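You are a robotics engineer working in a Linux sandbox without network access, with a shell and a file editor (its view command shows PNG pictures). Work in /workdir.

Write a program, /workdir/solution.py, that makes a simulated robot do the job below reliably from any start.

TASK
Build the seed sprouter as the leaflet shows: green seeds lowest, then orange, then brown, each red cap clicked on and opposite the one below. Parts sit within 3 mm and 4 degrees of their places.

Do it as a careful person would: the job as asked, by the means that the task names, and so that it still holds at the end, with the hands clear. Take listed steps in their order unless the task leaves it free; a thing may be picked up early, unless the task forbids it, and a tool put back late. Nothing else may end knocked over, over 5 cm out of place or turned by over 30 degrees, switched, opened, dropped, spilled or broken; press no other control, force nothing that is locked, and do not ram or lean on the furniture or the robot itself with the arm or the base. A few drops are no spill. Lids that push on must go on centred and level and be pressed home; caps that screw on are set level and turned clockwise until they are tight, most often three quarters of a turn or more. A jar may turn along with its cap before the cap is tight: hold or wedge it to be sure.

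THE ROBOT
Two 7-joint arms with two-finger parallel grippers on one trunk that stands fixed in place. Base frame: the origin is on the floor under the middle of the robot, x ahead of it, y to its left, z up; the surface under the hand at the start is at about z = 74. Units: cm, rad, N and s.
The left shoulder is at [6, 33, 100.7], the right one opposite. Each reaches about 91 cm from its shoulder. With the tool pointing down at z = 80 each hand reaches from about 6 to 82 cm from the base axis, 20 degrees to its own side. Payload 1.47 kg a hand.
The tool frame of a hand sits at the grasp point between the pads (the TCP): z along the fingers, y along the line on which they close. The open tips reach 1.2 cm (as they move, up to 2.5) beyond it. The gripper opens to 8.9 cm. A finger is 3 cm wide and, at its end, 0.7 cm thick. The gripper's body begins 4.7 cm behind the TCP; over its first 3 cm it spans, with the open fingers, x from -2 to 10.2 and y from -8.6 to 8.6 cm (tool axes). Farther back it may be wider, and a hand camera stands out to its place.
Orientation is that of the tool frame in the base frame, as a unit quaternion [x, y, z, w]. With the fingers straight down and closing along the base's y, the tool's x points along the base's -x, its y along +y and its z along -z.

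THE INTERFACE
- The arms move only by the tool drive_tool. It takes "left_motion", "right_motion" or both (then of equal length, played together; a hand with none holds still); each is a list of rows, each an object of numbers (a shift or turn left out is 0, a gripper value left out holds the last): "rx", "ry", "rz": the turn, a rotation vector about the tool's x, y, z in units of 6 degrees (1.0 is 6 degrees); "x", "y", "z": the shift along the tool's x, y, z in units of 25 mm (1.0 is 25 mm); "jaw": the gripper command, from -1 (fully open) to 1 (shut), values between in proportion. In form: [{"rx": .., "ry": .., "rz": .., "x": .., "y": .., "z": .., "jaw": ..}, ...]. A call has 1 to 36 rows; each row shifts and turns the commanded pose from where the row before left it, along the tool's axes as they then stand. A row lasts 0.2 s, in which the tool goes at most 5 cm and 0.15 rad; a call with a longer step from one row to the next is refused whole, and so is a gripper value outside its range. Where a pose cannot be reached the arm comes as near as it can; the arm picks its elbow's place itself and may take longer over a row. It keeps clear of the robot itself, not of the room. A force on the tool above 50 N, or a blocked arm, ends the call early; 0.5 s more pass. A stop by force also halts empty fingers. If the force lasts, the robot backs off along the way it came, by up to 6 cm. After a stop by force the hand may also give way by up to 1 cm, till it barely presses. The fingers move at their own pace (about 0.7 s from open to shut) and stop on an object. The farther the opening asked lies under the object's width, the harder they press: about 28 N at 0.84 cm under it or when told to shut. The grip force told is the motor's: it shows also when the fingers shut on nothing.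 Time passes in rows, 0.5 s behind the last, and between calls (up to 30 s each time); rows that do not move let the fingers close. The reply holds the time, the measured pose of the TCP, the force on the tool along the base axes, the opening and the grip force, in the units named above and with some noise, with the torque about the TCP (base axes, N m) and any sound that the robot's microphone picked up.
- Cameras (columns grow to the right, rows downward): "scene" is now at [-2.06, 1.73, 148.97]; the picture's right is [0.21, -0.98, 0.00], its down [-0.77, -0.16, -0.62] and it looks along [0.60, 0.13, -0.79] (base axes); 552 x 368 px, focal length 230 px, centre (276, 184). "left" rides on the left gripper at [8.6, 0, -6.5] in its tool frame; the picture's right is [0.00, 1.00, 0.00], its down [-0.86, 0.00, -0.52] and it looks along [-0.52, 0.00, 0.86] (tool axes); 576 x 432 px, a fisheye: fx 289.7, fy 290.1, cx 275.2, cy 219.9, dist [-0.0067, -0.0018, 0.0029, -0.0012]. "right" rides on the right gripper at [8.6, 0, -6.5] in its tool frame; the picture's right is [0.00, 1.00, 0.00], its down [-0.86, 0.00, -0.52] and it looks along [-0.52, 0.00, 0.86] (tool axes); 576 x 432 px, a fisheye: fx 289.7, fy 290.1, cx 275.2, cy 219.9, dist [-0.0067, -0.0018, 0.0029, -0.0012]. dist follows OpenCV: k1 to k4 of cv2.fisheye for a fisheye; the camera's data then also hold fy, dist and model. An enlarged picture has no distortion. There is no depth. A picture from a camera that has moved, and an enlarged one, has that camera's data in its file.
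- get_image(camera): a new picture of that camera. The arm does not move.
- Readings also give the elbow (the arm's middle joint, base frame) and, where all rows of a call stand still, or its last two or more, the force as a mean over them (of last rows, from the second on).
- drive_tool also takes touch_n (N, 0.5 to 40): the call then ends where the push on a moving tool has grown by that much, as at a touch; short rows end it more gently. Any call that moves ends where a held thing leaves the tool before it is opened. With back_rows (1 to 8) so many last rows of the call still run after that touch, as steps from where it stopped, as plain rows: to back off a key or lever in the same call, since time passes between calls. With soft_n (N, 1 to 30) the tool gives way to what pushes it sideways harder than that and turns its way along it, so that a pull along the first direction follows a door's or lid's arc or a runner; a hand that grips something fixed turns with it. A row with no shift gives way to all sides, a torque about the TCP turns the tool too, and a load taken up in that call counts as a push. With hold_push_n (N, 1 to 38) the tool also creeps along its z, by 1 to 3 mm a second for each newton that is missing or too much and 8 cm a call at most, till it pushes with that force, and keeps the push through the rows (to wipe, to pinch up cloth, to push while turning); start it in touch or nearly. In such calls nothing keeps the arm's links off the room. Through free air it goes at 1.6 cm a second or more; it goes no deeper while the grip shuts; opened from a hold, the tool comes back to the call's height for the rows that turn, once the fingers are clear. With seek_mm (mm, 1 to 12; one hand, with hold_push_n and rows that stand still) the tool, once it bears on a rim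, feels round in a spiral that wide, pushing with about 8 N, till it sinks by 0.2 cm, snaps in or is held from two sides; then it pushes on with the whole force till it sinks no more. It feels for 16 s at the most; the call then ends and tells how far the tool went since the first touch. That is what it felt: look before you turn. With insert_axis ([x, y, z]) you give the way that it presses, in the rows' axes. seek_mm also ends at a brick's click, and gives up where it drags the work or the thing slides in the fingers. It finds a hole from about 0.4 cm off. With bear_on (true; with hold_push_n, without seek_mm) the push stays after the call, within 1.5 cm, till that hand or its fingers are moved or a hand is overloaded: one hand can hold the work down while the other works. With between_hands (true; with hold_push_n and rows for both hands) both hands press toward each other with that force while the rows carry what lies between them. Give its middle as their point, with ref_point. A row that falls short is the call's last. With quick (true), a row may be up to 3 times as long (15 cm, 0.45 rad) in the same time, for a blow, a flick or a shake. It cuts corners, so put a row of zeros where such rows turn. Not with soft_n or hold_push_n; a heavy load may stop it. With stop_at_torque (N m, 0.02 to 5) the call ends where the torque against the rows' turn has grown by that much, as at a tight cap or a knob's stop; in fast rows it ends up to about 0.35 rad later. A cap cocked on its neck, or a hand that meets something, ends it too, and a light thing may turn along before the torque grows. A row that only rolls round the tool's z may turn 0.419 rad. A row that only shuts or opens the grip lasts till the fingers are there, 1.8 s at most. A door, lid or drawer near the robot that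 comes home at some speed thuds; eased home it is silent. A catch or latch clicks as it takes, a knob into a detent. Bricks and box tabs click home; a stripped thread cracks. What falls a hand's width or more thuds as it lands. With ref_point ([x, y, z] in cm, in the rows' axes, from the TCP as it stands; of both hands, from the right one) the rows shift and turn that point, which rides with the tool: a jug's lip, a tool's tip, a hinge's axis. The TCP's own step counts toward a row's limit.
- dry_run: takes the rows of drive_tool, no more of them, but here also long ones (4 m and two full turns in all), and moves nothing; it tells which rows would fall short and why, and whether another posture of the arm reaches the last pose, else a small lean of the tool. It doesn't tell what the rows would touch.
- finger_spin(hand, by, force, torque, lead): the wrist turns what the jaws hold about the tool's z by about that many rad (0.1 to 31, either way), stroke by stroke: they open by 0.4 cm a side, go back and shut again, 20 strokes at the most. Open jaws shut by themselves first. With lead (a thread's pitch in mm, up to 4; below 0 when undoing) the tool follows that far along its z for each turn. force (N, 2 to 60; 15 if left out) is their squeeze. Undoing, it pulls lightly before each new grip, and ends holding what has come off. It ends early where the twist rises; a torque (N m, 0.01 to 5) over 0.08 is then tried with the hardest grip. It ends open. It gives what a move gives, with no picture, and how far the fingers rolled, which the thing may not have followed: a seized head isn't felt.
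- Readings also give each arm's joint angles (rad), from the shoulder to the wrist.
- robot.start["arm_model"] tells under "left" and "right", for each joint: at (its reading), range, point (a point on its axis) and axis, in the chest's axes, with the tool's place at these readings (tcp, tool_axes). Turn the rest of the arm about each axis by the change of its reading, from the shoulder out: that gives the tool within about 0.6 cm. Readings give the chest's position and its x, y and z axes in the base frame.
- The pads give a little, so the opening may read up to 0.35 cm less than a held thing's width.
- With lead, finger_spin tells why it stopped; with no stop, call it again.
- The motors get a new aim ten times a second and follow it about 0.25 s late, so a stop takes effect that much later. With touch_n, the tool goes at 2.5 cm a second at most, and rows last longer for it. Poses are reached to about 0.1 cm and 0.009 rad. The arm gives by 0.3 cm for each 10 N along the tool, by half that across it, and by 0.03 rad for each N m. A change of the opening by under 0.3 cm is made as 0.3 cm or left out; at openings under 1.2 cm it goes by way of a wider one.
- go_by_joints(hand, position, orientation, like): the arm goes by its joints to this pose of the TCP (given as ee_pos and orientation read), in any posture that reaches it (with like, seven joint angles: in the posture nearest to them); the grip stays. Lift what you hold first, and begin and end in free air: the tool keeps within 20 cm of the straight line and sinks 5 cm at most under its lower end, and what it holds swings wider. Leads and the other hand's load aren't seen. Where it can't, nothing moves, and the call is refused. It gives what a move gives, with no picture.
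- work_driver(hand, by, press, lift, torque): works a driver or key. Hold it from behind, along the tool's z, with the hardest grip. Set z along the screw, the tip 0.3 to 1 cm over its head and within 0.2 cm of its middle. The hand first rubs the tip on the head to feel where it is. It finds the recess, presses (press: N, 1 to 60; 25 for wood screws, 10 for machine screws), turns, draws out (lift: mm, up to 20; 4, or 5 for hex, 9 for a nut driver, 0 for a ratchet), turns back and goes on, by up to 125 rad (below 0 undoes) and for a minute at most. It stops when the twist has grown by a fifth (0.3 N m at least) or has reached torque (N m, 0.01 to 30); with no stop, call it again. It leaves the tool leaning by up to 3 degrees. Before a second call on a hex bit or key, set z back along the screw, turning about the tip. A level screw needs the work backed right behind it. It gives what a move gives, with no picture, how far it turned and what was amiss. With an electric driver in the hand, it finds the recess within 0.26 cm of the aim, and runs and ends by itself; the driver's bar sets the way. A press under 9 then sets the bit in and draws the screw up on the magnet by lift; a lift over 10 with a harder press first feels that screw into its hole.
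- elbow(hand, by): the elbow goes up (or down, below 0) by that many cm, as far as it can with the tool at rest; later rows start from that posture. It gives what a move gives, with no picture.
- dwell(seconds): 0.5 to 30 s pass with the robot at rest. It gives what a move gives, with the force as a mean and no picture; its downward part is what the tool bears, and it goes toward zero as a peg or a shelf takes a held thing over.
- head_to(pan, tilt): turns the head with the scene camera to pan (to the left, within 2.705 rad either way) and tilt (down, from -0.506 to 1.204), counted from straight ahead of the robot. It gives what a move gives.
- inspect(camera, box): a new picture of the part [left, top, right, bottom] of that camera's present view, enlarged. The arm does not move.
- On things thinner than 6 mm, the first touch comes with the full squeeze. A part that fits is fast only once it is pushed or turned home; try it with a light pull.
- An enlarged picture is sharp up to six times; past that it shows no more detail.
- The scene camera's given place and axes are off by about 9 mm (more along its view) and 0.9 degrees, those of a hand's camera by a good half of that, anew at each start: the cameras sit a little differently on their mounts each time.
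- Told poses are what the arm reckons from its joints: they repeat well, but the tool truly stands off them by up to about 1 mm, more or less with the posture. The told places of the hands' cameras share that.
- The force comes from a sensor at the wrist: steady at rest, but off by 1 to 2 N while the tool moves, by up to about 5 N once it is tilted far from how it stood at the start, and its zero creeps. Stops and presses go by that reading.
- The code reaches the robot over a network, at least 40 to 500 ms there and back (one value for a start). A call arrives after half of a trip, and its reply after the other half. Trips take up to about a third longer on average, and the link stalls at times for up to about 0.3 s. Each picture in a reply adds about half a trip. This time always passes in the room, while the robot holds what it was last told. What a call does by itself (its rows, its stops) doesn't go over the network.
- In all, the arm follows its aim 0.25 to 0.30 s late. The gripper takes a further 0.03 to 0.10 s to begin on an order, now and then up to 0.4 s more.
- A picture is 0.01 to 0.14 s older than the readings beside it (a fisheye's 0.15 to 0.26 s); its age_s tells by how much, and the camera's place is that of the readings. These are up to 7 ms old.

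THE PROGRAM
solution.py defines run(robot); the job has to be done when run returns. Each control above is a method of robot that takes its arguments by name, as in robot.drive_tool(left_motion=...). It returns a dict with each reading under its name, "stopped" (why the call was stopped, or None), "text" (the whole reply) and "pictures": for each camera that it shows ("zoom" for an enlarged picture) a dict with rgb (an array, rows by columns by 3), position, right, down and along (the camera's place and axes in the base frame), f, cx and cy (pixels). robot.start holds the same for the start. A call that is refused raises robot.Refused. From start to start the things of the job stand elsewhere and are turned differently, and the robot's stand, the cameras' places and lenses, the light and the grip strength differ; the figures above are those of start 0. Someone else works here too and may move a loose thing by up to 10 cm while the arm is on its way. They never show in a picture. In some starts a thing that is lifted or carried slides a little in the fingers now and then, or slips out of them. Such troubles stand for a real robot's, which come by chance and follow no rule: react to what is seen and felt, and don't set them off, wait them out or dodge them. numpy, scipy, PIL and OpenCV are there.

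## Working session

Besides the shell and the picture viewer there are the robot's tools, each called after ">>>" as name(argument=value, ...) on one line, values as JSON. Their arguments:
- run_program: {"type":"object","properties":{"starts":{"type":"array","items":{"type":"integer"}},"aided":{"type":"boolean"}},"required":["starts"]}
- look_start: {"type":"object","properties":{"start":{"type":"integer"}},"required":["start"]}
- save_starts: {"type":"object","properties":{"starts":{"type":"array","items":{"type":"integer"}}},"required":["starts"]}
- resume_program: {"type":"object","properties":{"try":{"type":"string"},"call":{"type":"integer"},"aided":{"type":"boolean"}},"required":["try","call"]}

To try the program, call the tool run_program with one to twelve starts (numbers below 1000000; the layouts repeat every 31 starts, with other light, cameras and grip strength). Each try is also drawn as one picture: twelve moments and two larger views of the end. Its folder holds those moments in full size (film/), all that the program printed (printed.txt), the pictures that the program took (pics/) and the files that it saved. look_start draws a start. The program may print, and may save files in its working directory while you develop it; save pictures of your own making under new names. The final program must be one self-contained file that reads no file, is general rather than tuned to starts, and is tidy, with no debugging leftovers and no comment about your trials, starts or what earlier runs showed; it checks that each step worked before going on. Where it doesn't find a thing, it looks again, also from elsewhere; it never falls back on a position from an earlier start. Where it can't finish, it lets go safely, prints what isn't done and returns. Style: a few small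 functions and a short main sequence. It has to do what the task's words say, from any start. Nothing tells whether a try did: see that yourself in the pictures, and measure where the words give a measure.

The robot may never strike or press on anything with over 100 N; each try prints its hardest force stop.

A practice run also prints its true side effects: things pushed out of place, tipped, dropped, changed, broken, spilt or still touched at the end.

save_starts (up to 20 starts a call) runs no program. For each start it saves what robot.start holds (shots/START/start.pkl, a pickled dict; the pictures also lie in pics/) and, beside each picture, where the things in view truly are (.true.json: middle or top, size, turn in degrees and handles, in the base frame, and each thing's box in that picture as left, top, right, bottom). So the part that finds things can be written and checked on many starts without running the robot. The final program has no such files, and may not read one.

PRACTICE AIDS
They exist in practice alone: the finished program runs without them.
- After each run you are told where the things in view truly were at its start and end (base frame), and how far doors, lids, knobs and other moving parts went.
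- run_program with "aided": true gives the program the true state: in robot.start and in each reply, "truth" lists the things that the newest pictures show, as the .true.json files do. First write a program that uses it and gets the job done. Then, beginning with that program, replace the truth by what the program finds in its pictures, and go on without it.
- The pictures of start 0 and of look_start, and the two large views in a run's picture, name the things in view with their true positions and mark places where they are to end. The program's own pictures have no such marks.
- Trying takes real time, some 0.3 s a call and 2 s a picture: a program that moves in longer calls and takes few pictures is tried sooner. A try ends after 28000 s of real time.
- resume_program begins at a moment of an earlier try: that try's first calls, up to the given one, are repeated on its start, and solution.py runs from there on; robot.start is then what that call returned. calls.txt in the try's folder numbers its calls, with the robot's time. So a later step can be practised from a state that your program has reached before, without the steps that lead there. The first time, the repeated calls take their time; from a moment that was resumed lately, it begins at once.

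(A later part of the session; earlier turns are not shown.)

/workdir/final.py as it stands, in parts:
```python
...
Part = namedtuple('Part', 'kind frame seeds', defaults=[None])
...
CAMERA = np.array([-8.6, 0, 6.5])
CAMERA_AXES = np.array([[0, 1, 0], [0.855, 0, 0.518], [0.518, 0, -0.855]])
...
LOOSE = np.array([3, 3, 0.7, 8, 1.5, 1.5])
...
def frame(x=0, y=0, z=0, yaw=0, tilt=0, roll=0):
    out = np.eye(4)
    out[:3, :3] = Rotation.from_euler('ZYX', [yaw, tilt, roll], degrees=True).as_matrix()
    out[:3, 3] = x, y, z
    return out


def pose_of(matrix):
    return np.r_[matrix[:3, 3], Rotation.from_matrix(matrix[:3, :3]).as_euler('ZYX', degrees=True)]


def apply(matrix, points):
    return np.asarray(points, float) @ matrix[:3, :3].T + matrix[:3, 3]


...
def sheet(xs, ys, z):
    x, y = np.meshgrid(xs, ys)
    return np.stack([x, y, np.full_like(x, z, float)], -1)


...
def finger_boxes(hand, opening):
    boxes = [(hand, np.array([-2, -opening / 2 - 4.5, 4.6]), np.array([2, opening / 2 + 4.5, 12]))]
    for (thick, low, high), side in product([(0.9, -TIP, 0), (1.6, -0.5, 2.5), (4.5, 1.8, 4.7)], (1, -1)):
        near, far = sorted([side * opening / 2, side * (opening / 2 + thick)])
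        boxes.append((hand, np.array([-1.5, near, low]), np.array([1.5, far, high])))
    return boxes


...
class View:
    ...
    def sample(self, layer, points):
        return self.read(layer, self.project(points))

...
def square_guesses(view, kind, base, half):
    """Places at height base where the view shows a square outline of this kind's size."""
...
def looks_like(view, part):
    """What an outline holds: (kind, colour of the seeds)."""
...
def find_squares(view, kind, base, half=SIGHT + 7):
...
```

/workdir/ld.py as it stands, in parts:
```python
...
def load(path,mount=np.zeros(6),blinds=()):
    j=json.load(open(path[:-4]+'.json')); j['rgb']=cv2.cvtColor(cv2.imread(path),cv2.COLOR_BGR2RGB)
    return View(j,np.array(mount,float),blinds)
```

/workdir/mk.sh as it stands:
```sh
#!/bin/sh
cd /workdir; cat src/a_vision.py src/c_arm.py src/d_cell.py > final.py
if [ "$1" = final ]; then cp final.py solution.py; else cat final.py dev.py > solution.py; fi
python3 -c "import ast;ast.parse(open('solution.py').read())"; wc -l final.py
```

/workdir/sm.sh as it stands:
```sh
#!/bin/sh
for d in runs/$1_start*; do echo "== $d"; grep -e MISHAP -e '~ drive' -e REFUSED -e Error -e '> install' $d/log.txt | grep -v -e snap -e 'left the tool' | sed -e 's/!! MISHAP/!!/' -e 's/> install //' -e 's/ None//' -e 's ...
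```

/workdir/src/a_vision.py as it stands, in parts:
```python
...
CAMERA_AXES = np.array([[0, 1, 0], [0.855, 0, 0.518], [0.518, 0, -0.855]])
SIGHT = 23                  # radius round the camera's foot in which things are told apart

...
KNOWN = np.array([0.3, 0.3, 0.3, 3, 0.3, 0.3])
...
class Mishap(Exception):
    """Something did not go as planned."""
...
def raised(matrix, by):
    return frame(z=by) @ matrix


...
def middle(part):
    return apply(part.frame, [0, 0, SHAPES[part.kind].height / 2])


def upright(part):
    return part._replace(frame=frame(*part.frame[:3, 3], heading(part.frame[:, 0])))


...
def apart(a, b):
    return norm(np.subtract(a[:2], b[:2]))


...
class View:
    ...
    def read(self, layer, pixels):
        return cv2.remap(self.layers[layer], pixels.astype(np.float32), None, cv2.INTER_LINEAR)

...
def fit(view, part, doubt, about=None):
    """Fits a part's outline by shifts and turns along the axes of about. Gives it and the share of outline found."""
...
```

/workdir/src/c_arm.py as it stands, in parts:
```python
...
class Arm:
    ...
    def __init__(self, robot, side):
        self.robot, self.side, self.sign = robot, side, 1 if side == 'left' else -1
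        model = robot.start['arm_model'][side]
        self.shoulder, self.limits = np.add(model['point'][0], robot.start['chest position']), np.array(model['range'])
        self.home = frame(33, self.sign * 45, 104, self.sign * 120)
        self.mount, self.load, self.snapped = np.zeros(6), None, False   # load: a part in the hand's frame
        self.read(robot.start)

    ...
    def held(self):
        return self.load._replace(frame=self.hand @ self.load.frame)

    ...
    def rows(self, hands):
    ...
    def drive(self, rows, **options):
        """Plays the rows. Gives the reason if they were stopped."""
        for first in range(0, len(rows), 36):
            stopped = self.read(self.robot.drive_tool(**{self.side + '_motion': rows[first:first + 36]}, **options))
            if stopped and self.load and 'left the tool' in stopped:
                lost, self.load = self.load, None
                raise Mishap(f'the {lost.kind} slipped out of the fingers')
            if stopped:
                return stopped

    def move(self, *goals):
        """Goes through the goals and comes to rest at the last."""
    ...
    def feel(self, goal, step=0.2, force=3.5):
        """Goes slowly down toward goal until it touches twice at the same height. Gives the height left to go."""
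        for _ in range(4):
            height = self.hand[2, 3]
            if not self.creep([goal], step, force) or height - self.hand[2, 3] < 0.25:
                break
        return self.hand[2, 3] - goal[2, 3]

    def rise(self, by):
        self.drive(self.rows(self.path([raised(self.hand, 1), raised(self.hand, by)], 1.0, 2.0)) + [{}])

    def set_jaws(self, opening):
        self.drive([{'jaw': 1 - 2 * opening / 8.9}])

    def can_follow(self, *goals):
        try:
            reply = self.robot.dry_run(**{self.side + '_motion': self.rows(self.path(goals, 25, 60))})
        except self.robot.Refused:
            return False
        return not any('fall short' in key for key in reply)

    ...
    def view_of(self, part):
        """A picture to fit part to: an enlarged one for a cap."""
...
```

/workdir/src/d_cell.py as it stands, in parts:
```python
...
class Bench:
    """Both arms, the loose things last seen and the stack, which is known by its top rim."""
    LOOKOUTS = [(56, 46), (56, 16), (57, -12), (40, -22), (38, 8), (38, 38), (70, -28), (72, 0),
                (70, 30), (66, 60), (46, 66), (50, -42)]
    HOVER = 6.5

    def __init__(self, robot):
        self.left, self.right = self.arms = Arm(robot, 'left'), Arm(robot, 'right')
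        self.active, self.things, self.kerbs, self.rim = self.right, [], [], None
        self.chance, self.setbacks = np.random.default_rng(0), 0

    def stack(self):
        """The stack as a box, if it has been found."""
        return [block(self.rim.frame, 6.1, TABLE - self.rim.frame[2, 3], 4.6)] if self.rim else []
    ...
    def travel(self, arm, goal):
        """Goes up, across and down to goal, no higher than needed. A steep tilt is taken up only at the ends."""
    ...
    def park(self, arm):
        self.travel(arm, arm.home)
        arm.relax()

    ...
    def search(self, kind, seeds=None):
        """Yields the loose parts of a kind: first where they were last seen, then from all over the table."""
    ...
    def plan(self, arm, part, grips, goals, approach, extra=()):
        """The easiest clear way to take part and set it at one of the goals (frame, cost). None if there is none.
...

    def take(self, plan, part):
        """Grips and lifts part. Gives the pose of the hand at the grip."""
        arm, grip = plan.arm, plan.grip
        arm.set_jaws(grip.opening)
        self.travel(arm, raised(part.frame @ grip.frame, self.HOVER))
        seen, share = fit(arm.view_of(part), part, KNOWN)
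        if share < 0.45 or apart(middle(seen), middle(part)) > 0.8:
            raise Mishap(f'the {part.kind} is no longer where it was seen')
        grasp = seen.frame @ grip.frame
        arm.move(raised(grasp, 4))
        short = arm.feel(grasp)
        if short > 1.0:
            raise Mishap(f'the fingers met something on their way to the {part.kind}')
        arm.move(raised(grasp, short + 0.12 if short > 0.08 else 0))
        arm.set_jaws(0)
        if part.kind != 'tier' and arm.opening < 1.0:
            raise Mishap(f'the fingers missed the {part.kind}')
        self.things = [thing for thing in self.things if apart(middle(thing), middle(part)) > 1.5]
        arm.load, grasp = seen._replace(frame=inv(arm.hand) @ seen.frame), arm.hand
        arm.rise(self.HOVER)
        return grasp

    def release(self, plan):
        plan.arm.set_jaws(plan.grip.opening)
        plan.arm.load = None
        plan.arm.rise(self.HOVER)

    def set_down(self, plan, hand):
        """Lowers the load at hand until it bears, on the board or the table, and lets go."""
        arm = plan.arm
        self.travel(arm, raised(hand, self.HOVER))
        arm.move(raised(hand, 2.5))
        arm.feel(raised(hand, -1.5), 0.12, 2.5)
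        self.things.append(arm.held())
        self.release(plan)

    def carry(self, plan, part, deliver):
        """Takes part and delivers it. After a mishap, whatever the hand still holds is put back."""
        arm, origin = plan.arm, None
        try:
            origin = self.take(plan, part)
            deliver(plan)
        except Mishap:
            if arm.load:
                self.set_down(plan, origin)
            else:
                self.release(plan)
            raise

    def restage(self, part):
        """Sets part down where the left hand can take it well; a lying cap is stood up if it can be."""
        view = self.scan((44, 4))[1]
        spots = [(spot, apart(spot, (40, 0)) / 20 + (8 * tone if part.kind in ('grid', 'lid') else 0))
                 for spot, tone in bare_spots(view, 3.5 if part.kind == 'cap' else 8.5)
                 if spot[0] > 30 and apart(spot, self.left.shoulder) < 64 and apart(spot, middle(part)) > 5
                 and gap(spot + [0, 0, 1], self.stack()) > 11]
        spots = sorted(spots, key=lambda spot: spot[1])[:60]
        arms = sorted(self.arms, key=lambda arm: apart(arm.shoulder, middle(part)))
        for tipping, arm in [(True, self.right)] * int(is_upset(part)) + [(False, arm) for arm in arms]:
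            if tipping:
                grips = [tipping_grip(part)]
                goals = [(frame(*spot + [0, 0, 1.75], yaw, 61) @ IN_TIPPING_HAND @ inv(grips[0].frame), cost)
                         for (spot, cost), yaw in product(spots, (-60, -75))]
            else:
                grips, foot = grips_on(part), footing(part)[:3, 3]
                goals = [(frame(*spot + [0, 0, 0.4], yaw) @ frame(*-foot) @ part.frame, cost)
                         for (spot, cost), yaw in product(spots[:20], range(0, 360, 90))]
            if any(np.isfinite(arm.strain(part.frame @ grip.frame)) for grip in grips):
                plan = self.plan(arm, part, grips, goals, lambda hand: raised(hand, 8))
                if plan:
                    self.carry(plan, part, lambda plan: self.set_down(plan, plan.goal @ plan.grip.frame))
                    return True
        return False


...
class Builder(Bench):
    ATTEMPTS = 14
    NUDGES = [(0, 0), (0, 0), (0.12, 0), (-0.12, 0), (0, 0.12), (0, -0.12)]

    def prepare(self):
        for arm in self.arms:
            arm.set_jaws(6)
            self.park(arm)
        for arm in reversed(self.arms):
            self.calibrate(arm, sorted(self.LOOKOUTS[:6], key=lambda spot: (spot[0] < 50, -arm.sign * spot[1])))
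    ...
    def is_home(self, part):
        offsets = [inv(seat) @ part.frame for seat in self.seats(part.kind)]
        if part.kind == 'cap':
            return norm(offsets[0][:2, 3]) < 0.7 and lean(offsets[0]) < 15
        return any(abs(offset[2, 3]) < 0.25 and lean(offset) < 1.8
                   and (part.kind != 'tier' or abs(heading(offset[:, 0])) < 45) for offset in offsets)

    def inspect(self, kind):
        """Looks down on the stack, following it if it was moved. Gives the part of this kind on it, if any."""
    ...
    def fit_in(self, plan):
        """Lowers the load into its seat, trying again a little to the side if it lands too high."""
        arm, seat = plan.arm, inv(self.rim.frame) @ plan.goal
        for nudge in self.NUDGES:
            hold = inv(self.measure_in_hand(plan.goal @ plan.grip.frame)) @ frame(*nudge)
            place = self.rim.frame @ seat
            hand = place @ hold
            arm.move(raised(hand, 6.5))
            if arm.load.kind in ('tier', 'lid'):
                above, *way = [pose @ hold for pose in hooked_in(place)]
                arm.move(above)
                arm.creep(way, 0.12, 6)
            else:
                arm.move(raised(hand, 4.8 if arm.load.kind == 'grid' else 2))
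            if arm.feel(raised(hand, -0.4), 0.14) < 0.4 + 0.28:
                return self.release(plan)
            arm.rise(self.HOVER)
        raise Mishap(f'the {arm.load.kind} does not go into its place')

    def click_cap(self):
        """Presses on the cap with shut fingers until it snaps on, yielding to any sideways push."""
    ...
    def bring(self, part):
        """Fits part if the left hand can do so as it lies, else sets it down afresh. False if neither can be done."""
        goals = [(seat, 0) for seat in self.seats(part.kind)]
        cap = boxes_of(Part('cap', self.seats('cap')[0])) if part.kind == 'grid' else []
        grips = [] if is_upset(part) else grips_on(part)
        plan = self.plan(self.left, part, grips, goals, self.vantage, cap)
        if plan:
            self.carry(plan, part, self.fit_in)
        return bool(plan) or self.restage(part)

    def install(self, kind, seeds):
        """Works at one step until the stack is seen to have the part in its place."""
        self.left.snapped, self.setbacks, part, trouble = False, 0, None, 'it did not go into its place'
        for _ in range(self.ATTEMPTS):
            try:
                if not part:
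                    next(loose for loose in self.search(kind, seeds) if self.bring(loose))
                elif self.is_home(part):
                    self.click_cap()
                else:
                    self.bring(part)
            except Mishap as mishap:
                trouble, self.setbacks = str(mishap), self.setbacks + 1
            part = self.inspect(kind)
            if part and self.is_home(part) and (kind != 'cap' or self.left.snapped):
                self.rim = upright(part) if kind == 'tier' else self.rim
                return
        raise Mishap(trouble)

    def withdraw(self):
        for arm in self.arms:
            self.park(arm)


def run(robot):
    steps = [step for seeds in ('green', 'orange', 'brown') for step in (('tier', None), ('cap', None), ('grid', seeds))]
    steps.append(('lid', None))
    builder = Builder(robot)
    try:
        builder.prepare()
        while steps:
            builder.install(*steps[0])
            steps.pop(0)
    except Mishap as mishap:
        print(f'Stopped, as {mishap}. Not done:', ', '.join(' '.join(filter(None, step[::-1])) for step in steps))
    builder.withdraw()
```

```bash
cd /workdir && python3 - <<'E'
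import re
def sub(path, old, new):
    s=open(path).read()
    assert s.count(old)==1,(path,old,s.count(old))
    open(path,'w').write(s.replace(old,new))
C,D='src/c_arm.py','src/d_cell.py'
sub(C,"""        self.mount, self.load, self.snapped = np.zeros(6), None, False   # load: a part in the hand's frame
""","""        self.mount, self.snapped = np.zeros(6), False
        self.load = self.origin = None   # the part held, in the hand's frame, and the hand's pose when it took it
        self.gape = 6.0                  # the opening with which the fingers came to their load
""")
sub(C,"""            stopped = self.read(self.robot.drive_tool(**{self.side + '_motion': rows[first:first + 36]}, **options))
""","""            try:
                stopped = self.read(self.robot.drive_tool(**{self.side + '_motion': rows[first:first + 36]}, **options))
            except self.robot.Refused as refusal:
                raise Mishap(f'a move of the {self.side} arm was refused') from refusal
""")
sub(C,"""    def can_follow(self""","""    def release(self):
        self.load = None
        self.set_jaws(self.gape)
        self.rise(HOVER)

    def can_follow(self""")
sub('src/a_vision.py',"""SIGHT = 23 ""","""HOVER = 6.5                 # height at which a hand comes to and leaves its work
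SIGHT = 23 """)
s=open(D).read()
s=s.replace("    HOVER = 6.5\n","").replace("self.HOVER","HOVER")
a=s.index("    def take(self, plan, part):"); b=s.index("    def restage(self, part):")
s=s[:a]+'''    def take(self, plan, part):
        """Checks from close by that part is still there, then grips and lifts it."""
        arm, grip = plan.arm, plan.grip
        arm.gape = grip.opening
        arm.set_jaws(arm.gape)
        self.travel(arm, raised(part.frame @ grip.frame, HOVER))
        seen, share = fit(arm.view_of(part), part, KNOWN)
        if share < 0.45 or apart(middle(seen), middle(part)) > 0.8:
            raise Mishap(f'the {part.kind} is no longer where it was seen')
        grasp = seen.frame @ grip.frame
        arm.move(raised(grasp, 4))
        short = arm.feel(grasp)
        if short > 1.0:
            arm.release()
            raise Mishap(f'the fingers met something on their way to the {part.kind}')
        arm.move(raised(grasp, short + 0.12 if short > 0.08 else 0))
        arm.set_jaws(0)
        if part.kind != 'tier' and arm.opening < 1.0:
            arm.release()
            raise Mishap(f'the fingers missed the {part.kind}')
        self.things = [thing for thing in self.things if apart(middle(thing), middle(part)) > 1.5]
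        arm.load, arm.origin = seen._replace(frame=inv(arm.hand) @ seen.frame), arm.hand
        arm.rise(HOVER)

    def set_down(self, arm, hand):
        """Lowers the load at hand until it bears, on the board or the table, and lets go."""
        self.travel(arm, raised(hand, HOVER))
        arm.move(raised(hand, 2.5))
        arm.feel(raised(hand, -1.5), 0.12, 2.5)
        self.things.append(arm.held())
        arm.release()

    def put_back(self):
        """Returns what a hand still holds after a mishap to where it was taken."""
        if self.active.load:
            self.set_down(self.active, self.active.origin)

'''+s[b:]
open(D,'w').write(s)
sub(D,"""                    self.carry(plan, part, lambda plan: self.set_down(plan, plan.goal @ plan.grip.frame))
""","""                    self.take(plan, part)
                    self.set_down(arm, plan.goal @ plan.grip.frame)
""")
sub(D,"return self.release(plan)","return arm.release()")
sub(D,"""            self.carry(plan, part, self.fit_in)
""","""            self.take(plan, part)
            self.fit_in(plan)
""")
s=open(D).read()
a=s.index("    def install(self, kind, seeds):"); b=s.index("def run(robot):")
s=s[:a]+'''    def install(self, kind, seeds):
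        """Works at one step until the stack is seen to have the part in its place."""
        self.left.snapped, self.setbacks, trouble = False, 0, 'the part did not go into its place'
        for attempt in range(self.ATTEMPTS):
            try:
                self.put_back()
                part = self.inspect(kind) if attempt else None
                if not part:
                    next(loose for loose in self.search(kind, seeds) if self.bring(loose))
                elif not self.is_home(part):
                    self.bring(part)
                elif kind == 'cap' and not self.left.snapped:
                    self.click_cap()
                else:
                    self.rim = upright(part) if kind == 'tier' else self.rim
                    return
            except Mishap as mishap:
                trouble, self.setbacks = str(mishap), self.setbacks + 1
        raise Mishap(trouble)

    def withdraw(self):
        with suppress(Mishap):
            self.put_back()
        for arm in self.arms:
            with suppress(Mishap):
                self.park(arm)


'''+s[b:]
s=s.replace("ATTEMPTS = 14","ATTEMPTS = 15").replace("(46, 66), (50, -42)]","(46, 66), (54, -34)]")
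open(D,'w').write(s)
E
grep -n 'def release' -A5 src/*.py; ./mk.sh
```

```text
src/c_arm.py:109:    def release(self):
src/c_arm.py-110-        self.load = None
src/c_arm.py-111-        self.set_jaws(self.gape)
src/c_arm.py-112-        self.rise(HOVER)
src/c_arm.py-113-
src/c_arm.py-114-    def can_follow(self, *goals):
1009 final.py
```

>>> run_program(starts=[4,8,9,10,11,12,13,14,32], aided=true)

```text
start 4: the program ran to its end; ended at 898 s after 444 calls; force stops 0; side effects: none; picture: runs/015_start4/film.png
truly, at the start (base frame, cm): drip bowl middle [64.3, 12.4, 76.2], turned 174.0 degrees; sprouting tier middle [51.9, 44.8, 77.1], turned -89.0 degrees; bean seed grid middle [49.1, -3.8, 76.1], turned 135.0 degrees; sprouting tier middle [52.3, 29.4, 77.1], turned -89.0 degrees; lentil seed grid middle [68.7, -3.8, 76.1], turned -90.0 degrees; sprouting tier middle [68.7, 47.2, 77.1], turned -21.0 degrees; radish seed grid middle [68.1, -16.8, 76.1], turned -173.0 degrees; sprouter lid middle [67.7, 29.8, 76.4], turned -89.0 degrees; siphon cap middle [47.6, -14.9, 75.7], turned 169.0 degrees; siphon cap middle [44.2, -23.9, 74.9], turned -93.0 degrees; siphon cap middle [56.3, -19.2, 76.0], turned -90.0 degrees; seed board middle [61.0, -11.5, 74.4], turned -90.0 degrees
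truly, at the end (base frame, cm): drip bowl middle [64.2, 12.3, 76.2], turned 174.0 degrees; sprouting tier middle [64.2, 12.3, 84.2], turned 84.0 degrees; sprouting tier middle [64.3, 12.2, 80.2], turned -96.0 degrees; sprouting tier middle [64.2, 12.3, 88.2], turned -96.0 degrees; sprouter lid middle [64.2, 12.3, 91.5], turned -96.0 degrees; siphon cap middle [63.8, 9.0, 87.8], turned -125.0 degrees; tier board middle [59.8, 37.3, 74.4], turned -89.0 degrees
calls 444 cpu 79

start 8: the program ran to its end; ended at 1048 s after 497 calls; force stops 0; side effects: none; picture: runs/015_start8/film.png
truly, at the start (base frame, cm): drip bowl middle [57.5, 18.0, 76.2], turned -90.0 degrees; sprouting tier middle [53.3, 50.2, 77.1], turned -90.0 degrees; bean seed grid middle [47.6, 2.9, 76.1], turned 128.0 degrees; sprouting tier middle [53.1, 32.0, 77.1], turned 94.0 degrees; lentil seed grid middle [69.9, -1.5, 76.1], turned -91.0 degrees; sprouting tier middle [69.3, 53.6, 77.1], turned 106.0 degrees; radish seed grid middle [72.7, -18.3, 76.1], turned 127.0 degrees; sprouter lid middle [68.7, 34.8, 76.4], turned -90.0 degrees; siphon cap middle [52.5, -12.3, 75.7], turned 171.0 degrees; siphon cap middle [46.6, -20.7, 75.7], turned -161.0 degrees; siphon cap middle [60.3, -12.6, 75.7], turned 113.0 degrees; seed board middle [61.0, -6.5, 74.4], turned -90.0 degrees
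truly, at the end (base frame, cm): drip bowl middle [58.0, 17.8, 76.2], turned -90.0 degrees; sprouting tier middle [58.1, 17.9, 84.2], turned -91.0 degrees; sprouting tier middle [58.1, 17.8, 80.2], turned 89.0 degrees; sprouting tier middle [58.2, 17.8, 88.2], turned 89.0 degrees; sprouter lid middle [58.2, 17.8, 91.5], turned -91.0 degrees; siphon cap middle [58.2, 21.2, 87.8], turned 8.0 degrees; tier board middle [61.0, 42.5, 74.4], turned -90.0 degrees
calls 497 cpu 82

start 9: the program ran to its end; ended at 220 s after 92 calls; force stops 0; side effects: none; picture: runs/015_start9/film.png
truly, at the start (base frame, cm): drip bowl middle [54.6, 22.4, 76.2], turned -1.0 degrees; sprouting tier middle [53.3, 55.2, 77.1], turned -90.0 degrees; bean seed grid middle [53.3, 6.2, 76.1], turned -90.0 degrees; sprouting tier middle [46.6, 39.0, 77.1], turned 120.0 degrees; lentil seed grid middle [68.7, 6.2, 76.1], turned -90.0 degrees; sprouting tier middle [67.3, 57.7, 77.1], turned -1.0 degrees; radish seed grid middle [68.0, -7.2, 76.1], turned -171.0 degrees; sprouter lid middle [68.7, 39.8, 76.4], turned -90.0 degrees; siphon cap middle [53.8, -3.0, 75.7], turned -85.0 degrees; siphon cap middle [40.6, -10.8, 74.9], turned -41.0 degrees; siphon cap middle [58.9, -4.7, 75.7], turned -155.0 degrees; seed board middle [61.0, -1.5, 74.4], turned -90.0 degrees; tier board middle [61.0, 47.5, 74.4], turned -90.0 degrees
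truly, at the end (base frame, cm): drip bowl middle [54.6, 22.4, 76.2], turned -1.0 degrees; sprouting tier middle [53.3, 55.2, 77.1], turned -90.0 degrees; bean seed grid middle [53.3, 6.2, 76.1], turned -90.0 degrees; sprouting tier middle [46.6, 39.0, 77.1], turned 120.0 degrees; lentil seed grid middle [68.7, 6.2, 76.1], turned -90.0 degrees; sprouting tier middle [67.3, 57.7, 77.1], turned -1.0 degrees; radish seed grid middle [68.0, -7.2, 76.1], turned -171.0 degrees; sprouter lid middle [68.7, 39.8, 76.4], turned -90.0 degrees; siphon cap middle [53.8, -3.0, 75.7], turned -85.0 degrees; siphon cap middle [40.6, -10.8, 74.9], turned -41.0 degrees; siphon cap middle [58.9, -4.7, 75.7], turned -155.0 degrees; tier board middle [61.0, 47.5, 74.4], turned -90.0 degrees
Stopped, as no bowl is to be found where it can be taken. Not done: tier, cap, green grid, tier, cap, orange grid, tier, cap, brown grid, lid
calls 92 cpu 41

start 10: the program ran to its end; ended at 1190 s after 569 calls; force stops 0; side effects: none; picture: runs/015_start10/film.png
truly, at the start (base frame, cm): drip bowl middle [57.3, 28.6, 76.2], turned -90.0 degrees; sprouting tier middle [52.9, 61.1, 77.1], turned -89.0 degrees; bean seed grid middle [49.1, 14.2, 76.1], turned 101.0 degrees; sprouting tier middle [48.3, 46.2, 77.1], turned -1.0 degrees; lentil seed grid middle [68.7, 11.2, 76.1], turned -90.0 degrees; sprouting tier middle [72.3, 64.4, 77.1], turned -103.0 degrees; radish seed grid middle [72.7, -7.1, 76.1], turned 10.0 degrees; sprouter lid middle [68.4, 45.8, 76.4], turned -89.0 degrees; siphon cap middle [51.5, 2.0, 75.7], turned -1.0 degrees; siphon cap middle [48.4, -17.6, 74.9], turned -144.0 degrees; siphon cap middle [59.1, -4.1, 75.7], turned 145.0 degrees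; tier board middle [60.7, 53.5, 74.4], turned -89.0 degrees; seed board middle [61.0, 3.5, 74.4], turned -90.0 degrees
truly, at the end (base frame, cm): drip bowl middle [57.2, 28.5, 76.2], turned -89.0 degrees; sprouting tier middle [57.3, 28.6, 84.2], turned 91.0 degrees; sprouting tier middle [57.2, 28.5, 80.2], turned -89.0 degrees; sprouting tier middle [57.2, 28.6, 88.2], turned -89.0 degrees; sprouter lid middle [57.2, 28.7, 91.5], turned -89.0 degrees; siphon cap middle [57.3, 25.2, 87.8], turned -72.0 degrees; tier board middle [60.7, 53.5, 74.4], turned -89.0 degrees
calls 569 cpu 146

start 11: the program ran to its end; ended at 1886 s after 851 calls; force stops 0; side effects: none; picture: runs/015_start11/film.png
truly, at the start (base frame, cm): drip bowl middle [54.5, 27.0, 76.2], turned -7.0 degrees; sprouting tier middle [48.8, 58.5, 77.1], turned -90.0 degrees; bean seed grid middle [53.3, 11.2, 76.1], turned -90.0 degrees; sprouting tier middle [48.8, 43.1, 77.1], turned -90.0 degrees; lentil seed grid middle [70.5, 11.8, 76.1], turned -98.0 degrees; sprouting tier middle [64.9, 60.6, 77.1], turned 5.0 degrees; radish seed grid middle [72.1, -4.6, 76.1], turned 0.0 degrees; sprouter lid middle [64.2, 43.2, 76.4], turned -90.0 degrees; siphon cap middle [42.1, 8.9, 74.9], turned 144.0 degrees; siphon cap middle [44.4, -6.3, 74.9], turned -89.0 degrees; siphon cap middle [56.3, -4.2, 76.0], turned -90.0 degrees; tier board middle [56.5, 50.9, 74.4], turned -90.0 degrees; seed board middle [61.0, 3.5, 74.4], turned -90.0 degrees
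truly, at the end (base frame, cm): drip bowl middle [54.6, 27.4, 76.2], turned -7.0 degrees; sprouting tier middle [54.6, 27.5, 84.2], turned 83.0 degrees; sprouting tier middle [54.7, 27.4, 80.2], turned -97.0 degrees; sprouting tier middle [54.6, 27.6, 88.2], turned -97.0 degrees; sprouter lid middle [54.5, 27.6, 91.5], turned -97.0 degrees; siphon cap middle [54.2, 24.2, 87.8], turned -164.0 degrees; tier board middle [56.5, 50.9, 74.4], turned -90.0 degrees
calls 851 cpu 192

start 12: the program ran to its end; ended at 1580 s after 731 calls; force stops 0; side effects: none; picture: runs/015_start12/film.png
truly, at the start (base frame, cm): drip bowl middle [57.5, 13.0, 76.2], turned -90.0 degrees; sprouting tier middle [47.9, 45.2, 77.1], turned -82.0 degrees; bean seed grid middle [53.3, -3.8, 76.1], turned -90.0 degrees; sprouting tier middle [47.1, 28.3, 77.1], turned -24.0 degrees; lentil seed grid middle [70.7, -2.0, 76.1], turned -81.0 degrees; sprouting tier middle [65.4, 49.8, 77.1], turned -120.0 degrees; radish seed grid middle [73.0, -21.0, 76.1], turned 38.0 degrees; sprouter lid middle [65.4, 32.1, 76.4], turned -82.0 degrees; siphon cap middle [44.1, -7.9, 74.9], turned 163.0 degrees; siphon cap middle [48.0, -24.2, 75.7], turned -21.0 degrees; siphon cap middle [58.8, -16.2, 75.7], turned 46.0 degrees; seed board middle [61.0, -11.5, 74.4], turned -90.0 degrees; tier board middle [56.7, 38.6, 74.4], turned -82.0 degrees
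truly, at the end (base frame, cm): drip bowl middle [57.6, 13.1, 76.2], turned -90.0 degrees; sprouting tier middle [57.6, 13.1, 80.2], turned -90.0 degrees; sprouting tier middle [57.5, 13.2, 84.2], turned 90.0 degrees; sprouting tier middle [57.6, 13.1, 88.2], turned -90.0 degrees; sprouter lid middle [57.6, 13.1, 91.5], turned 0.0 degrees; siphon cap middle [57.6, 9.7, 87.8], turned 106.0 degrees; tier board middle [56.7, 38.6, 74.4], turned -82.0 degrees
truly, parts that move: light switch rocker turns from -7 (shut) to 7 (open) degrees: -7 at the start, -7 to -7 on the way, -7 at the end
calls 731 cpu 189

start 13: the program ran to its end; ended at 910 s after 458 calls; force stops 0; side effects: none; picture: runs/015_start13/film.png
truly, at the start (base frame, cm): drip bowl middle [59.2, 17.0, 76.2], turned -91.0 degrees; sprouting tier middle [49.3, 48.5, 77.1], turned -91.0 degrees; bean seed grid middle [53.0, 2.0, 76.1], turned -91.0 degrees; sprouting tier middle [49.1, 33.1, 77.1], turned -91.0 degrees; lentil seed grid middle [66.1, 3.1, 76.1], turned 180.0 degrees; sprouting tier middle [66.8, 50.4, 77.1], turned -52.0 degrees; radish seed grid middle [71.4, -17.7, 76.1], turned -22.0 degrees; sprouter lid middle [64.5, 33.0, 76.4], turned -91.0 degrees; siphon cap middle [53.8, -8.5, 75.7], turned 18.0 degrees; siphon cap middle [50.2, -19.2, 75.7], turned 3.0 degrees; siphon cap middle [56.4, -17.3, 75.7], turned -84.0 degrees; seed board middle [60.5, -5.9, 74.4], turned -91.0 degrees
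truly, at the end (base frame, cm): drip bowl middle [59.4, 16.9, 76.2], turned -91.0 degrees; sprouting tier middle [59.5, 16.9, 84.2], turned 89.0 degrees; sprouting tier middle [59.5, 16.9, 80.2], turned -91.0 degrees; sprouting tier middle [59.4, 17.0, 88.2], turned -91.0 degrees; sprouter lid middle [59.4, 17.1, 91.5], turned -91.0 degrees; siphon cap middle [59.4, 13.6, 87.8], turned -42.0 degrees; tier board middle [56.9, 40.8, 74.4], turned -91.0 degrees
calls 458 cpu 81

start 14: the program ran to its end; ended at 1488 s after 737 calls; force stops 0; side effects: none; picture: runs/015_start14/film.png
truly, at the start (base frame, cm): drip bowl middle [58.7, 8.4, 76.2], turned -15.0 degrees; sprouting tier middle [47.5, 41.5, 77.1], turned -81.0 degrees; bean seed grid middle [51.6, -6.8, 76.1], turned 92.0 degrees; sprouting tier middle [46.8, 24.5, 77.1], turned 11.0 degrees; lentil seed grid middle [68.7, -8.8, 76.1], turned -90.0 degrees; sprouting tier middle [67.3, 44.2, 77.1], turned -101.0 degrees; radish seed grid middle [68.6, -27.3, 76.1], turned -73.0 degrees; sprouter lid middle [65.0, 28.6, 76.4], turned -81.0 degrees; siphon cap middle [56.3, -17.4, 75.7], turned -30.0 degrees; siphon cap middle [43.6, -35.2, 74.9], turned -114.0 degrees; siphon cap middle [56.3, -24.2, 76.0], turned -90.0 degrees; tier board middle [56.3, 35.1, 74.4], turned -81.0 degrees; seed board middle [61.0, -16.5, 74.4], turned -90.0 degrees
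truly, at the end (base frame, cm): drip bowl middle [59.0, 8.3, 76.2], turned -15.0 degrees; sprouting tier middle [59.0, 8.3, 84.2], turned -105.0 degrees; sprouting tier middle [58.9, 8.4, 80.2], turned 75.0 degrees; sprouting tier middle [59.0, 8.2, 88.2], turned 75.0 degrees; radish seed grid middle [68.6, -27.3, 76.1], turned -73.0 degrees; sprouter lid middle [65.0, 28.6, 76.4], turned -81.0 degrees; siphon cap middle [40.1, -6.7, 75.3], turned 150.0 degrees; tier board middle [56.3, 35.1, 74.4], turned -81.0 degrees
truly, parts that move: light switch rocker turns from -7 (shut) to 7 (open) degrees: -7 at the start, -7 to -7 on the way, -7 at the end
Stopped, as the cap is no longer where it was seen. Not done: cap, brown grid, lid
calls 737 cpu 234

start 32: the program ran to its end; ended at 954 s after 458 calls; force stops 0; side effects: none; picture: runs/015_start32/film.png
truly, at the start (base frame, cm): drip bowl middle [57.7, 27.7, 76.2], turned -89.0 degrees; sprouting tier middle [53.2, 59.1, 77.1], turned -92.0 degrees; bean seed grid middle [47.5, 13.1, 76.1], turned -12.0 degrees; sprouting tier middle [48.3, 43.8, 77.1], turned -1.0 degrees; lentil seed grid middle [64.3, 13.0, 76.1], turned 71.0 degrees; sprouting tier middle [68.6, 58.7, 77.1], turned -92.0 degrees; radish seed grid middle [73.0, -6.3, 76.1], turned -170.0 degrees; sprouter lid middle [68.1, 43.3, 76.4], turned -92.0 degrees; siphon cap middle [46.7, -0.1, 75.7], turned -18.0 degrees; siphon cap middle [40.4, -7.3, 74.9], turned 173.0 degrees; siphon cap middle [59.3, -7.7, 75.7], turned 62.0 degrees; seed board middle [61.0, 3.5, 74.4], turned -90.0 degrees
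truly, at the end (base frame, cm): drip bowl middle [58.0, 27.7, 76.2], turned -89.0 degrees; sprouting tier middle [58.1, 27.7, 84.2], turned -179.0 degrees; sprouting tier middle [58.0, 27.7, 80.2], turned 1.0 degrees; sprouting tier middle [58.0, 27.7, 88.2], turned 1.0 degrees; sprouter lid middle [58.0, 27.6, 91.5], turned -89.0 degrees; siphon cap middle [61.4, 27.7, 87.8], turned -29.0 degrees; tier board middle [60.6, 51.2, 74.4], turned -92.0 degrees
calls 458 cpu 73
```

```bash
cd /workdir; ./sm.sh 015; cut -c1-200 runs/015_start9/log.txt | head -40
```

```text
== runs/015_start10
 52 tier; 75 cap; 93 !! take the cap slipped out of the fingers; 164 grid green; 187 tier; 218 cap; 270 grid orange; 283 !! fit_in the grid slipped out of the fingers; 308 !! fit_in the grid slipped out of the fingers; 343 tier; 402 cap; 473 grid brown; 544 lid;

== runs/015_start11
 75 tier; 99 cap; 140 !! fit_in the cap slipped out of the fingers; 184 !! fit_in the cap slipped out of the fingers; 204 !! fit_in the cap slipped out of the fingers; 351 grid green; 374 tier; 398 cap; 464 !! take the cap slipped out of the fingers; 614 grid orange; 637 tier; 661 cap; 754 grid brown; 826 lid;

== runs/015_start12
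 56 tier; 68 !! take the tier slipped out of the fingers; 94 cap; 197 grid green; 220 tier; 250 cap; 322 grid orange; 345 tier; 368 cap; 385 !! take the cap slipped out of the fingers; 417 !! set_down the cap slipped out of the fingers; 498 grid brown; 706 lid;

== runs/015_start13
 57 tier; 80 cap; 147 grid green; 170 tier; 193 cap; 261 grid orange; 284 tier; 308 cap; 383 grid brown; 433 lid;

== runs/015_start14
 56 tier; 79 cap; 149 grid green; 172 tier; 196 cap; 241 grid orange; 274 tier; 305 cap; 323 !! set_down the cap slipped out of the fingers; 403 !! fit_in the cap slipped out of the fingers; 513 !! take the cap is no longer where it was seen; 529 !! take the cap is no longer where it was seen; 545 !! take the cap is no longer where it was seen; 561 !! take the cap is no longer where it was seen; 671 !! take the cap is no longer where it was seen; 687 !! take the cap is no longer where it was seen; 703 !! take the cap is no longer where it was seen; 719 !! take the cap is no longer where it was seen; 735 !! take the cap is no longer where it was seen; 735 !! install the cap is no longer where it was seen;

== runs/015_start32
 52 tier; 75 cap; 146 grid green; 170 tier; 193 cap; 264 grid orange; 287 tier; 314 cap; 381 grid brown; 432 lid;

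== runs/015_start4
 57 tier; 82 cap; 156 grid green; 181 tier; 204 cap; 302 grid orange; 325 tier; 349 cap; 393 grid brown; 419 lid;

== runs/015_start8
 57 tier; 80 cap; 156 grid green; 179 tier; 202 cap; 301 grid orange; 325 tier; 348 cap; 415 grid brown; 472 lid;

== runs/015_start9

   7  < scan (57, -12) right = (right, view) c41,-11 c59,-5 c54,-3 gg53,6 gb68,-7
  25 < calibrate right [6] = None [ 0.18  0.13 -0.32  0.2  -0.45 -0.11]
  29  < scan (56, 46) left = (left, view) t53,55 t46,39 t68,58 l69,40 c41,-11 c59,-5 c54,-3 gg53,6 gb68,-7
  46  ~ joints [0.188, -0.723, -0.438, 2.381, -0.288, 1.438, -1.159]
  49 < calibrate left [6] = None [ 0.06 -0.17  0.06 -0.26 -0.25 -0.14]
  52 < scan (56, 46) = (left, view) t47,39 t53,55 t68,58 l69,40 c41,-11 c59,-5 c54,-3 gg53,6 gb68,-7
  55 < scan (56, 16) = (left, view) c59,-5 c54,-3 gg53,6 go69,6 t47,39 t53,55 t68,58 l69,40 c41,-11 gb68,-7
  59 < scan (57, -12) = (right, view) c41,-10 c59,-4 c54,-3 gg53,6 gb68,-7 go69,6 t47,39 t53,55 t68,58 l69,40
  62 < scan (40, -22) = (right, view) c41,-11 c59,-4 c54,-3 gg53,6 gb68,-7 go69,6 t47,39 t53,55 t68,58 l69,40
  66 < scan (38, 8) = (left, view) c59,-5 c54,-3 gg53,6 c41,-11 gb68,-7 go69,6 t47,39 t53,55 t68,58 l69,40
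  69 < scan (38, 38) = (left, view) t47,39 c59,-5 c54,-3 gg53,6 c41,-11 gb68,-7 go69,6 t53,55 t68,58 l69,40
  73 < scan (70, -28) = (right, view) gb68,-7 t47,39 c59,-5 c54,-3 gg53,6 c41,-11 go69,6 t53,55 t68,58 l69,40
  76 < scan (72, 0) = (right, view) c59,-5 go69,6 gb68,-7 gg53,7 t47,39 c54,-3 c41,-11 t53,55 t68,58 l69,40
  80 < scan (70, 30) = (left, view) gb72,7 l69,40 c59,-5 gb68,-7 gg53,7 t47,39 c54,-3 c41,-11 t53,55 t68,58
  83 < scan (66, 60) = (left, view) t67,58 t52,55 l69,40 gb72,7 c59,-5 gb68,-7 gg53,7 t47,39 c54,-3 c41,-11
  86 < scan (46, 66) = (left, view) t53,54 t67,58 l69,40 gb72,7 c59,-5 gb68,-7 gg53,7 t47,39 c54,-3 c41,-11
  90 < scan (54, -34) = (right, view) c41,-11 t53,54 t67,58 l69,40 gb72,7 c59,-5 gb68,-7 gg53,7 t47,39 c54,-3
```

```bash
cd /workdir && ls runs/015_start9/pics | tr '\n' ' ' | cut -c1-1500; cat ld.py mont.py
```

```text
000_left.json 000_left.png 000_right.json 000_right.png 000_scene.json 000_scene.png 009_right.json 009_right.png 014_right.json 014_right.png 017_right.json 017_right.png 021_right.json 021_right.png 024_right.json 024_right.png 028_right.json 028_right.png 032_right.json 032_right.png 037_left.json 037_left.png 041_left.json 041_left.png 045_left.json 045_left.png 048_left.json 048_left.png 052_left.json 052_left.png 056_left.json 056_left.png 063_left.json 063_left.png 067_left.json 067_left.png 071_left.json 071_left.png 076_right.json 076_right.png 080_right.json 080_right.png 085_left.json 085_left.png 089_left.json 089_left.png 094_right.json 094_right.png 098_right.json 098_right.png 103_left.json 103_left.png 107_left.json 107_left.png 110_left.json 110_left.png 115_right.json 115_right.png 
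import json,glob,pickle,sys
exec(open('final.py').read())
np.set_printoptions(suppress=True,precision=2,linewidth=200)
def load(path,mount=np.zeros(6),blinds=()):
    j=json.load(open(path[:-4]+'.json')); j['rgb']=cv2.cvtColor(cv2.imread(path),cv2.COLOR_BGR2RGB)
    return View(j,np.array(mount,float),blinds)
import sys, cv2, numpy as np
# mont.py out ncols size files...
out, nc, sz = sys.argv[1], int(sys.argv[2]), int(sys.argv[3])
ims=[]
for f in sys.argv[4:]:
    im=cv2.imread(f); k=sz/max(im.shape[:2]); im=cv2.resize(im,None,fx=k,fy=k,interpolation=cv2.INTER_AREA if k<1 else cv2.INTER_CUBIC)
    cv2.putText(im,f.split('/')[-1][:-4],(3,14),0,0.45,(0,255,255),1); ims.append(im)
H=max(i.shape[0] for i in ims); W=max(i.shape[1] for i in ims)
ims=[cv2.copyMakeBorder(i,0,H-i.shape[0],0,W-i.shape[1],0) for i in ims]
while len(ims)%nc: ims.append(np.zeros_like(ims[0]))
cv2.imwrite(out,np.vstack([np.hstack(ims[i:i+nc]) for i in range(0,len(ims),nc)]))
```

```bash
cd /workdir && cat > t6.py <<'E'
exec(open('ld.py').read())
for f in ['071_left','089_left','103_left','085_left']:
    v=load(f'runs/015_start9/pics/{f}.png',[0.06,-0.17,0.06,-0.26,-0.25,-0.14])
    print(f,v.eye)
    for g in square_guesses(v,'bowl',74,30):
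        if apart(middle(g),[54.6,22.4])<5:
            p,sh=fit(v,g,LOOSE); print(np.round(pose_of(g.frame),1),np.round(pose_of(p.frame),2),round(sh,2),looks_like(v,p))
    p,sh=fit(v,Part('bowl',frame(54.6,22.4,74,-1)),KNOWN); print('true',np.round(pose_of(p.frame),2),round(sh,2),looks_like(v,p))
    rims = np.array([v.sample('rgb', apply(p.frame @ frame(yaw=90 * k), sheet(np.arange(5,6.6,0.1), np.arange(-5,5,.125), 4.38))) for k in range(4)])@[.25,.25,.5]+1
    print(np.round(np.median(rims,1)))
E
python3 t6.py; python3 mont.py a.png 2 576 runs/015_start9/pics/071_left.png runs/015_start9/pics/089_left.png
```

```text
071_left [ 56.05  15.92 103.77]
[54.5 22.4 74.   0.   0.   0. ] [54.56 22.35 73.81 -1.26  0.03  0.65] 1.0 ('bowl', None)
[57.5 20.2 74.   0.   0.   0. ] [57.31 19.89 74.9  -0.24  1.22  0.55] 0.49 (None, None)
[57.5 22.4 74.   0.   0.   0. ] [57.08 22.23 73.9  -1.02  0.36 -0.18] 0.5 (None, None)
true [54.56 22.32 73.84 -1.26 -0.02  0.16] 1.0 ('bowl', None)
[[128. 113. 111. 118. 125. 133. 145. 174. 209. 214. 184. 161. 158. 160. 162. 164.]
 [144. 148. 150. 154. 157. 159. 162. 176. 198. 203. 182. 161. 153. 147. 147. 144.]
 [125. 131. 136. 142. 149. 154. 161. 171. 183. 180. 155. 134. 129. 130. 130. 130.]
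 [169. 167. 166. 163. 162. 159. 152. 168. 201. 205. 167. 125. 110. 112. 114. 116.]]
089_left [ 37.94  37.84 103.86]
true [54.56 22.31 74.01 -1.28  0.    0.01] 0.98 (None, None)
[[  1.   1.   1.   1.   1.   1.   1.   1.   1.   1.   1.   1.   1.   1.   1.   1.]
 [180. 180. 179. 179. 177. 176. 177. 184. 203. 205. 178. 151. 140. 136. 131. 126.]
 [  1.   1.   1.   1.   1.   1.   1.   1.   1.   1.   1.   1.   1.   1.   1.   1.]
 [  1.   1.   1.   1.   1.   1.   1.   1.   1.   1.   1.   1.   1.   1.   1.   1.]]
103_left [ 70.14  29.86 103.92]
[54.6 22.1 74.   0.   0.   0. ] [54.55 22.27 73.86 -1.23 -0.01 -0.25] 0.85 ('bowl', None)
[54.9 25.9 74.  87.   0.   0. ] [55.46 25.94 74.91 89.29  0.92 -3.76] 0.61 (None, None)
true [54.57 22.29 73.89 -1.27 -0.05 -0.06] 0.85 ('bowl', None)
[[175. 173. 175. 175. 173. 172. 173. 184. 209. 211. 197. 181. 175. 169. 164. 157.]
 [ 44.  44.  44.  44.  44.  44.  43.  42.  43.  42.  40.  35.  34.  34.  36.  38.]
 [174. 176. 179. 180. 181. 182. 188. 200. 209. 206. 190. 174. 168. 168. 168. 169.]
 [136. 138. 140. 144. 149. 154. 163. 181. 201. 196. 162. 129. 116. 112. 103.  87.]]
085_left [ 37.76   7.83 103.87]
[54.5 21.8 74.   0.   0.   0. ] [54.57 22.31 73.99 -1.34 -0.03 -0.01] 0.76 ('bowl', None)
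[54.5 19.1 74.   0.   0.   0. ] [54.   18.72 74.59  0.3   1.89  1.73] 0.68 (None, None)
[58.  22.1 74.  87.   0.   0. ] [58.27 22.22 73.99 88.48  0.02 -0.09] 0.4 (None, None)
true [54.57 22.31 73.98 -1.32 -0.01  0.01] 0.76 ('bowl', None)
[[134. 136. 138. 140. 143. 148. 159. 175. 188. 188. 180. 173. 169. 168. 169. 169.]
 [134. 137. 138. 140. 141. 144. 154. 170. 182. 172. 144. 119. 109. 106.  92.  70.]
 [ 36.  35.  35.  35.  36.  35.  35.  34.  34.  34.  33.  33.  33.  33.  33.  33.]
 [170. 170. 169. 168. 167. 167. 168. 177. 192. 194. 171. 152. 142. 138. 133. 126.]]
```

View /workdir/a.png

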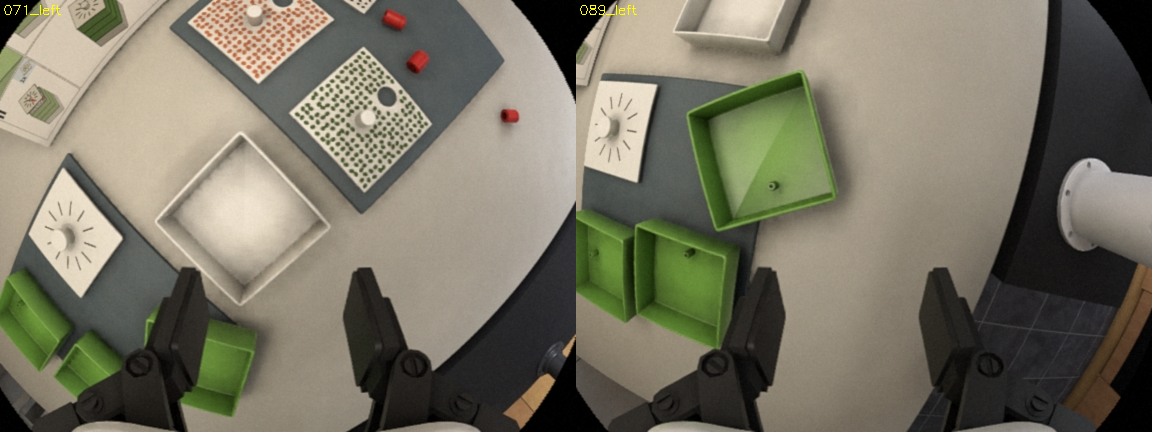

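```bash
cd /workdir && cat >> ld.py <<'E'
def hand_of(v):
    h=np.eye(4); h[:3,:3]=(np.linalg.inv(CAMERA_AXES)@v.axes).T; h[:3,3]=v.place-h[:3,:3]@CAMERA; return h
def loadb(path,mount,opening=6,blinds=()):
    v=load(path,mount); v.blinds=[*blinds,*finger_boxes(hand_of(v),opening)]; return v
E
cat > t6.py <<'E'
exec(open('ld.py').read())
for f in ['071_left','103_left','085_left']:
    v=loadb(f'runs/015_start9/pics/{f}.png',[0.06,-0.17,0.06,-0.26,-0.25,-0.14])
    print(f,v.eye,pose_of(hand_of(v)))
    for g in square_guesses(v,'bowl',74,30):
        p,sh=fit(v,g,LOOSE); print(np.round(pose_of(g.frame),1),np.round(pose_of(p.frame),2),round(sh,2),looks_like(v,p))
    print(find_squares(v,'bowl',74))
E
python3 t6.py
```

```text
071_left [ 56.05  15.92 103.77] [ 51.84  20.22  94.81 135.15  19.97  -0.18]
[67.3 37.4 74.   0.   0.   0. ] [68.56 39.55 71.37  0.12  0.5   0.27] 1.0 ('lid', None)
[54.5 20.4 74.   0.   0.   0. ] [54.47 19.8  73.8  -0.93  0.74  0.32] 0.64 (None, None)
[55.   7.7 74.   0.   0.   0. ] [55.83  7.62 72.59 -0.12  0.27  2.11] 0.52 ('grid', 'green')
[68.8 20.7 74.  87.   0.   0. ] [68.29 19.93 75.97 89.97  0.03 -1.72] 0.55 (None, None)
[51.5 20.2 74.   3.   0.   0. ] [51.75 19.88 75.01  0.09  0.12  0.18] 0.5 (None, None)
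[57.5 20.2 74.   0.   0.   0. ] [57.31 19.89 74.9  -0.24  1.22  0.55] 0.49 (None, None)
[68.   6.7 74.   0.   0.   0. ] [68.23  6.2  74.01 -0.06  0.08  0.14] 0.84 (None, None)
[]
103_left [ 70.14  29.86 103.92] [ 64.96  32.89  94.95 150.11  20.06   0.12]
[68.9 38.6 74.   0.   0.   0. ] [68.69 39.73 71.14 -0.05 -0.23  0.25] 1.0 ('lid', None)
[70.4  9.6 74.   0.   0.   0. ] [70.47 12.22 76.63 -1.87  1.8   8.78] 0.66 ('grid', 'green')
[67.4  9.4 74.   0.   0.   0. ] [67.52 11.4  75.7   0.61 -0.66  6.69] 0.76 ('grid', 'green')
[56.6  9.4 74.   0.   0.   0. ] [57.72 11.31 75.61 -1.61  2.8   6.5 ] 0.74 ('grid', 'green')
[71.1 25.6 74.   0.   0.   0. ] [71.08 25.97 75.12 -0.33 -0.35  0.19] 0.41 (None, None)
[62.9  9.6 74.   0.   0.   0. ] [62.63  8.94 72.99  0.22 -0.26  0.01] 0.74 ('grid', 'green')
[71.1 21.4 74.   0.   0.   0. ] [71.05 22.51 75.28  0.29 -0.47 -0.02] 0.47 (None, None)
[]
085_left [ 37.76   7.83 103.87] [37.87 13.82 94.89 89.79 20.16 -0.22]
[51.   7.8 74.   0.   0.   0. ] [49.28  7.75 75.79 -2.36 10.43 -2.18] 0.65 ('grid', 'green')
[65.3 20.1 74.  30.   0.   0. ] [66.37 20.34 73.36 31.43 -1.39  0.42] 0.2 (None, None)
[54.5 19.1 74.   0.   0.   0. ] [54.02 18.71 74.56  0.29  1.49  1.64] 0.74 (None, None)
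[38.  -2.2 74.   0.   0.   0. ] [38.72 -2.2  74.01 -0.16  0.    0.  ] 0.3 (None, None)
[59.3  5.8 74.   0.   0.   0. ] [60.1   5.38 72.99  0.03  0.19  0.08] 0.57 ('grid', 'green')
[51.  -0.9 74.   0.   0.   0. ] [51.17 -1.23 72.93 -0.35  1.1  -0.54] 0.54 (None, None)
[57.3  8.1 74.   9.   0.   0. ] [57.55  8.38 73.71  3.17  1.97  2.44] 0.43 ('grid', 'green')
[]
```

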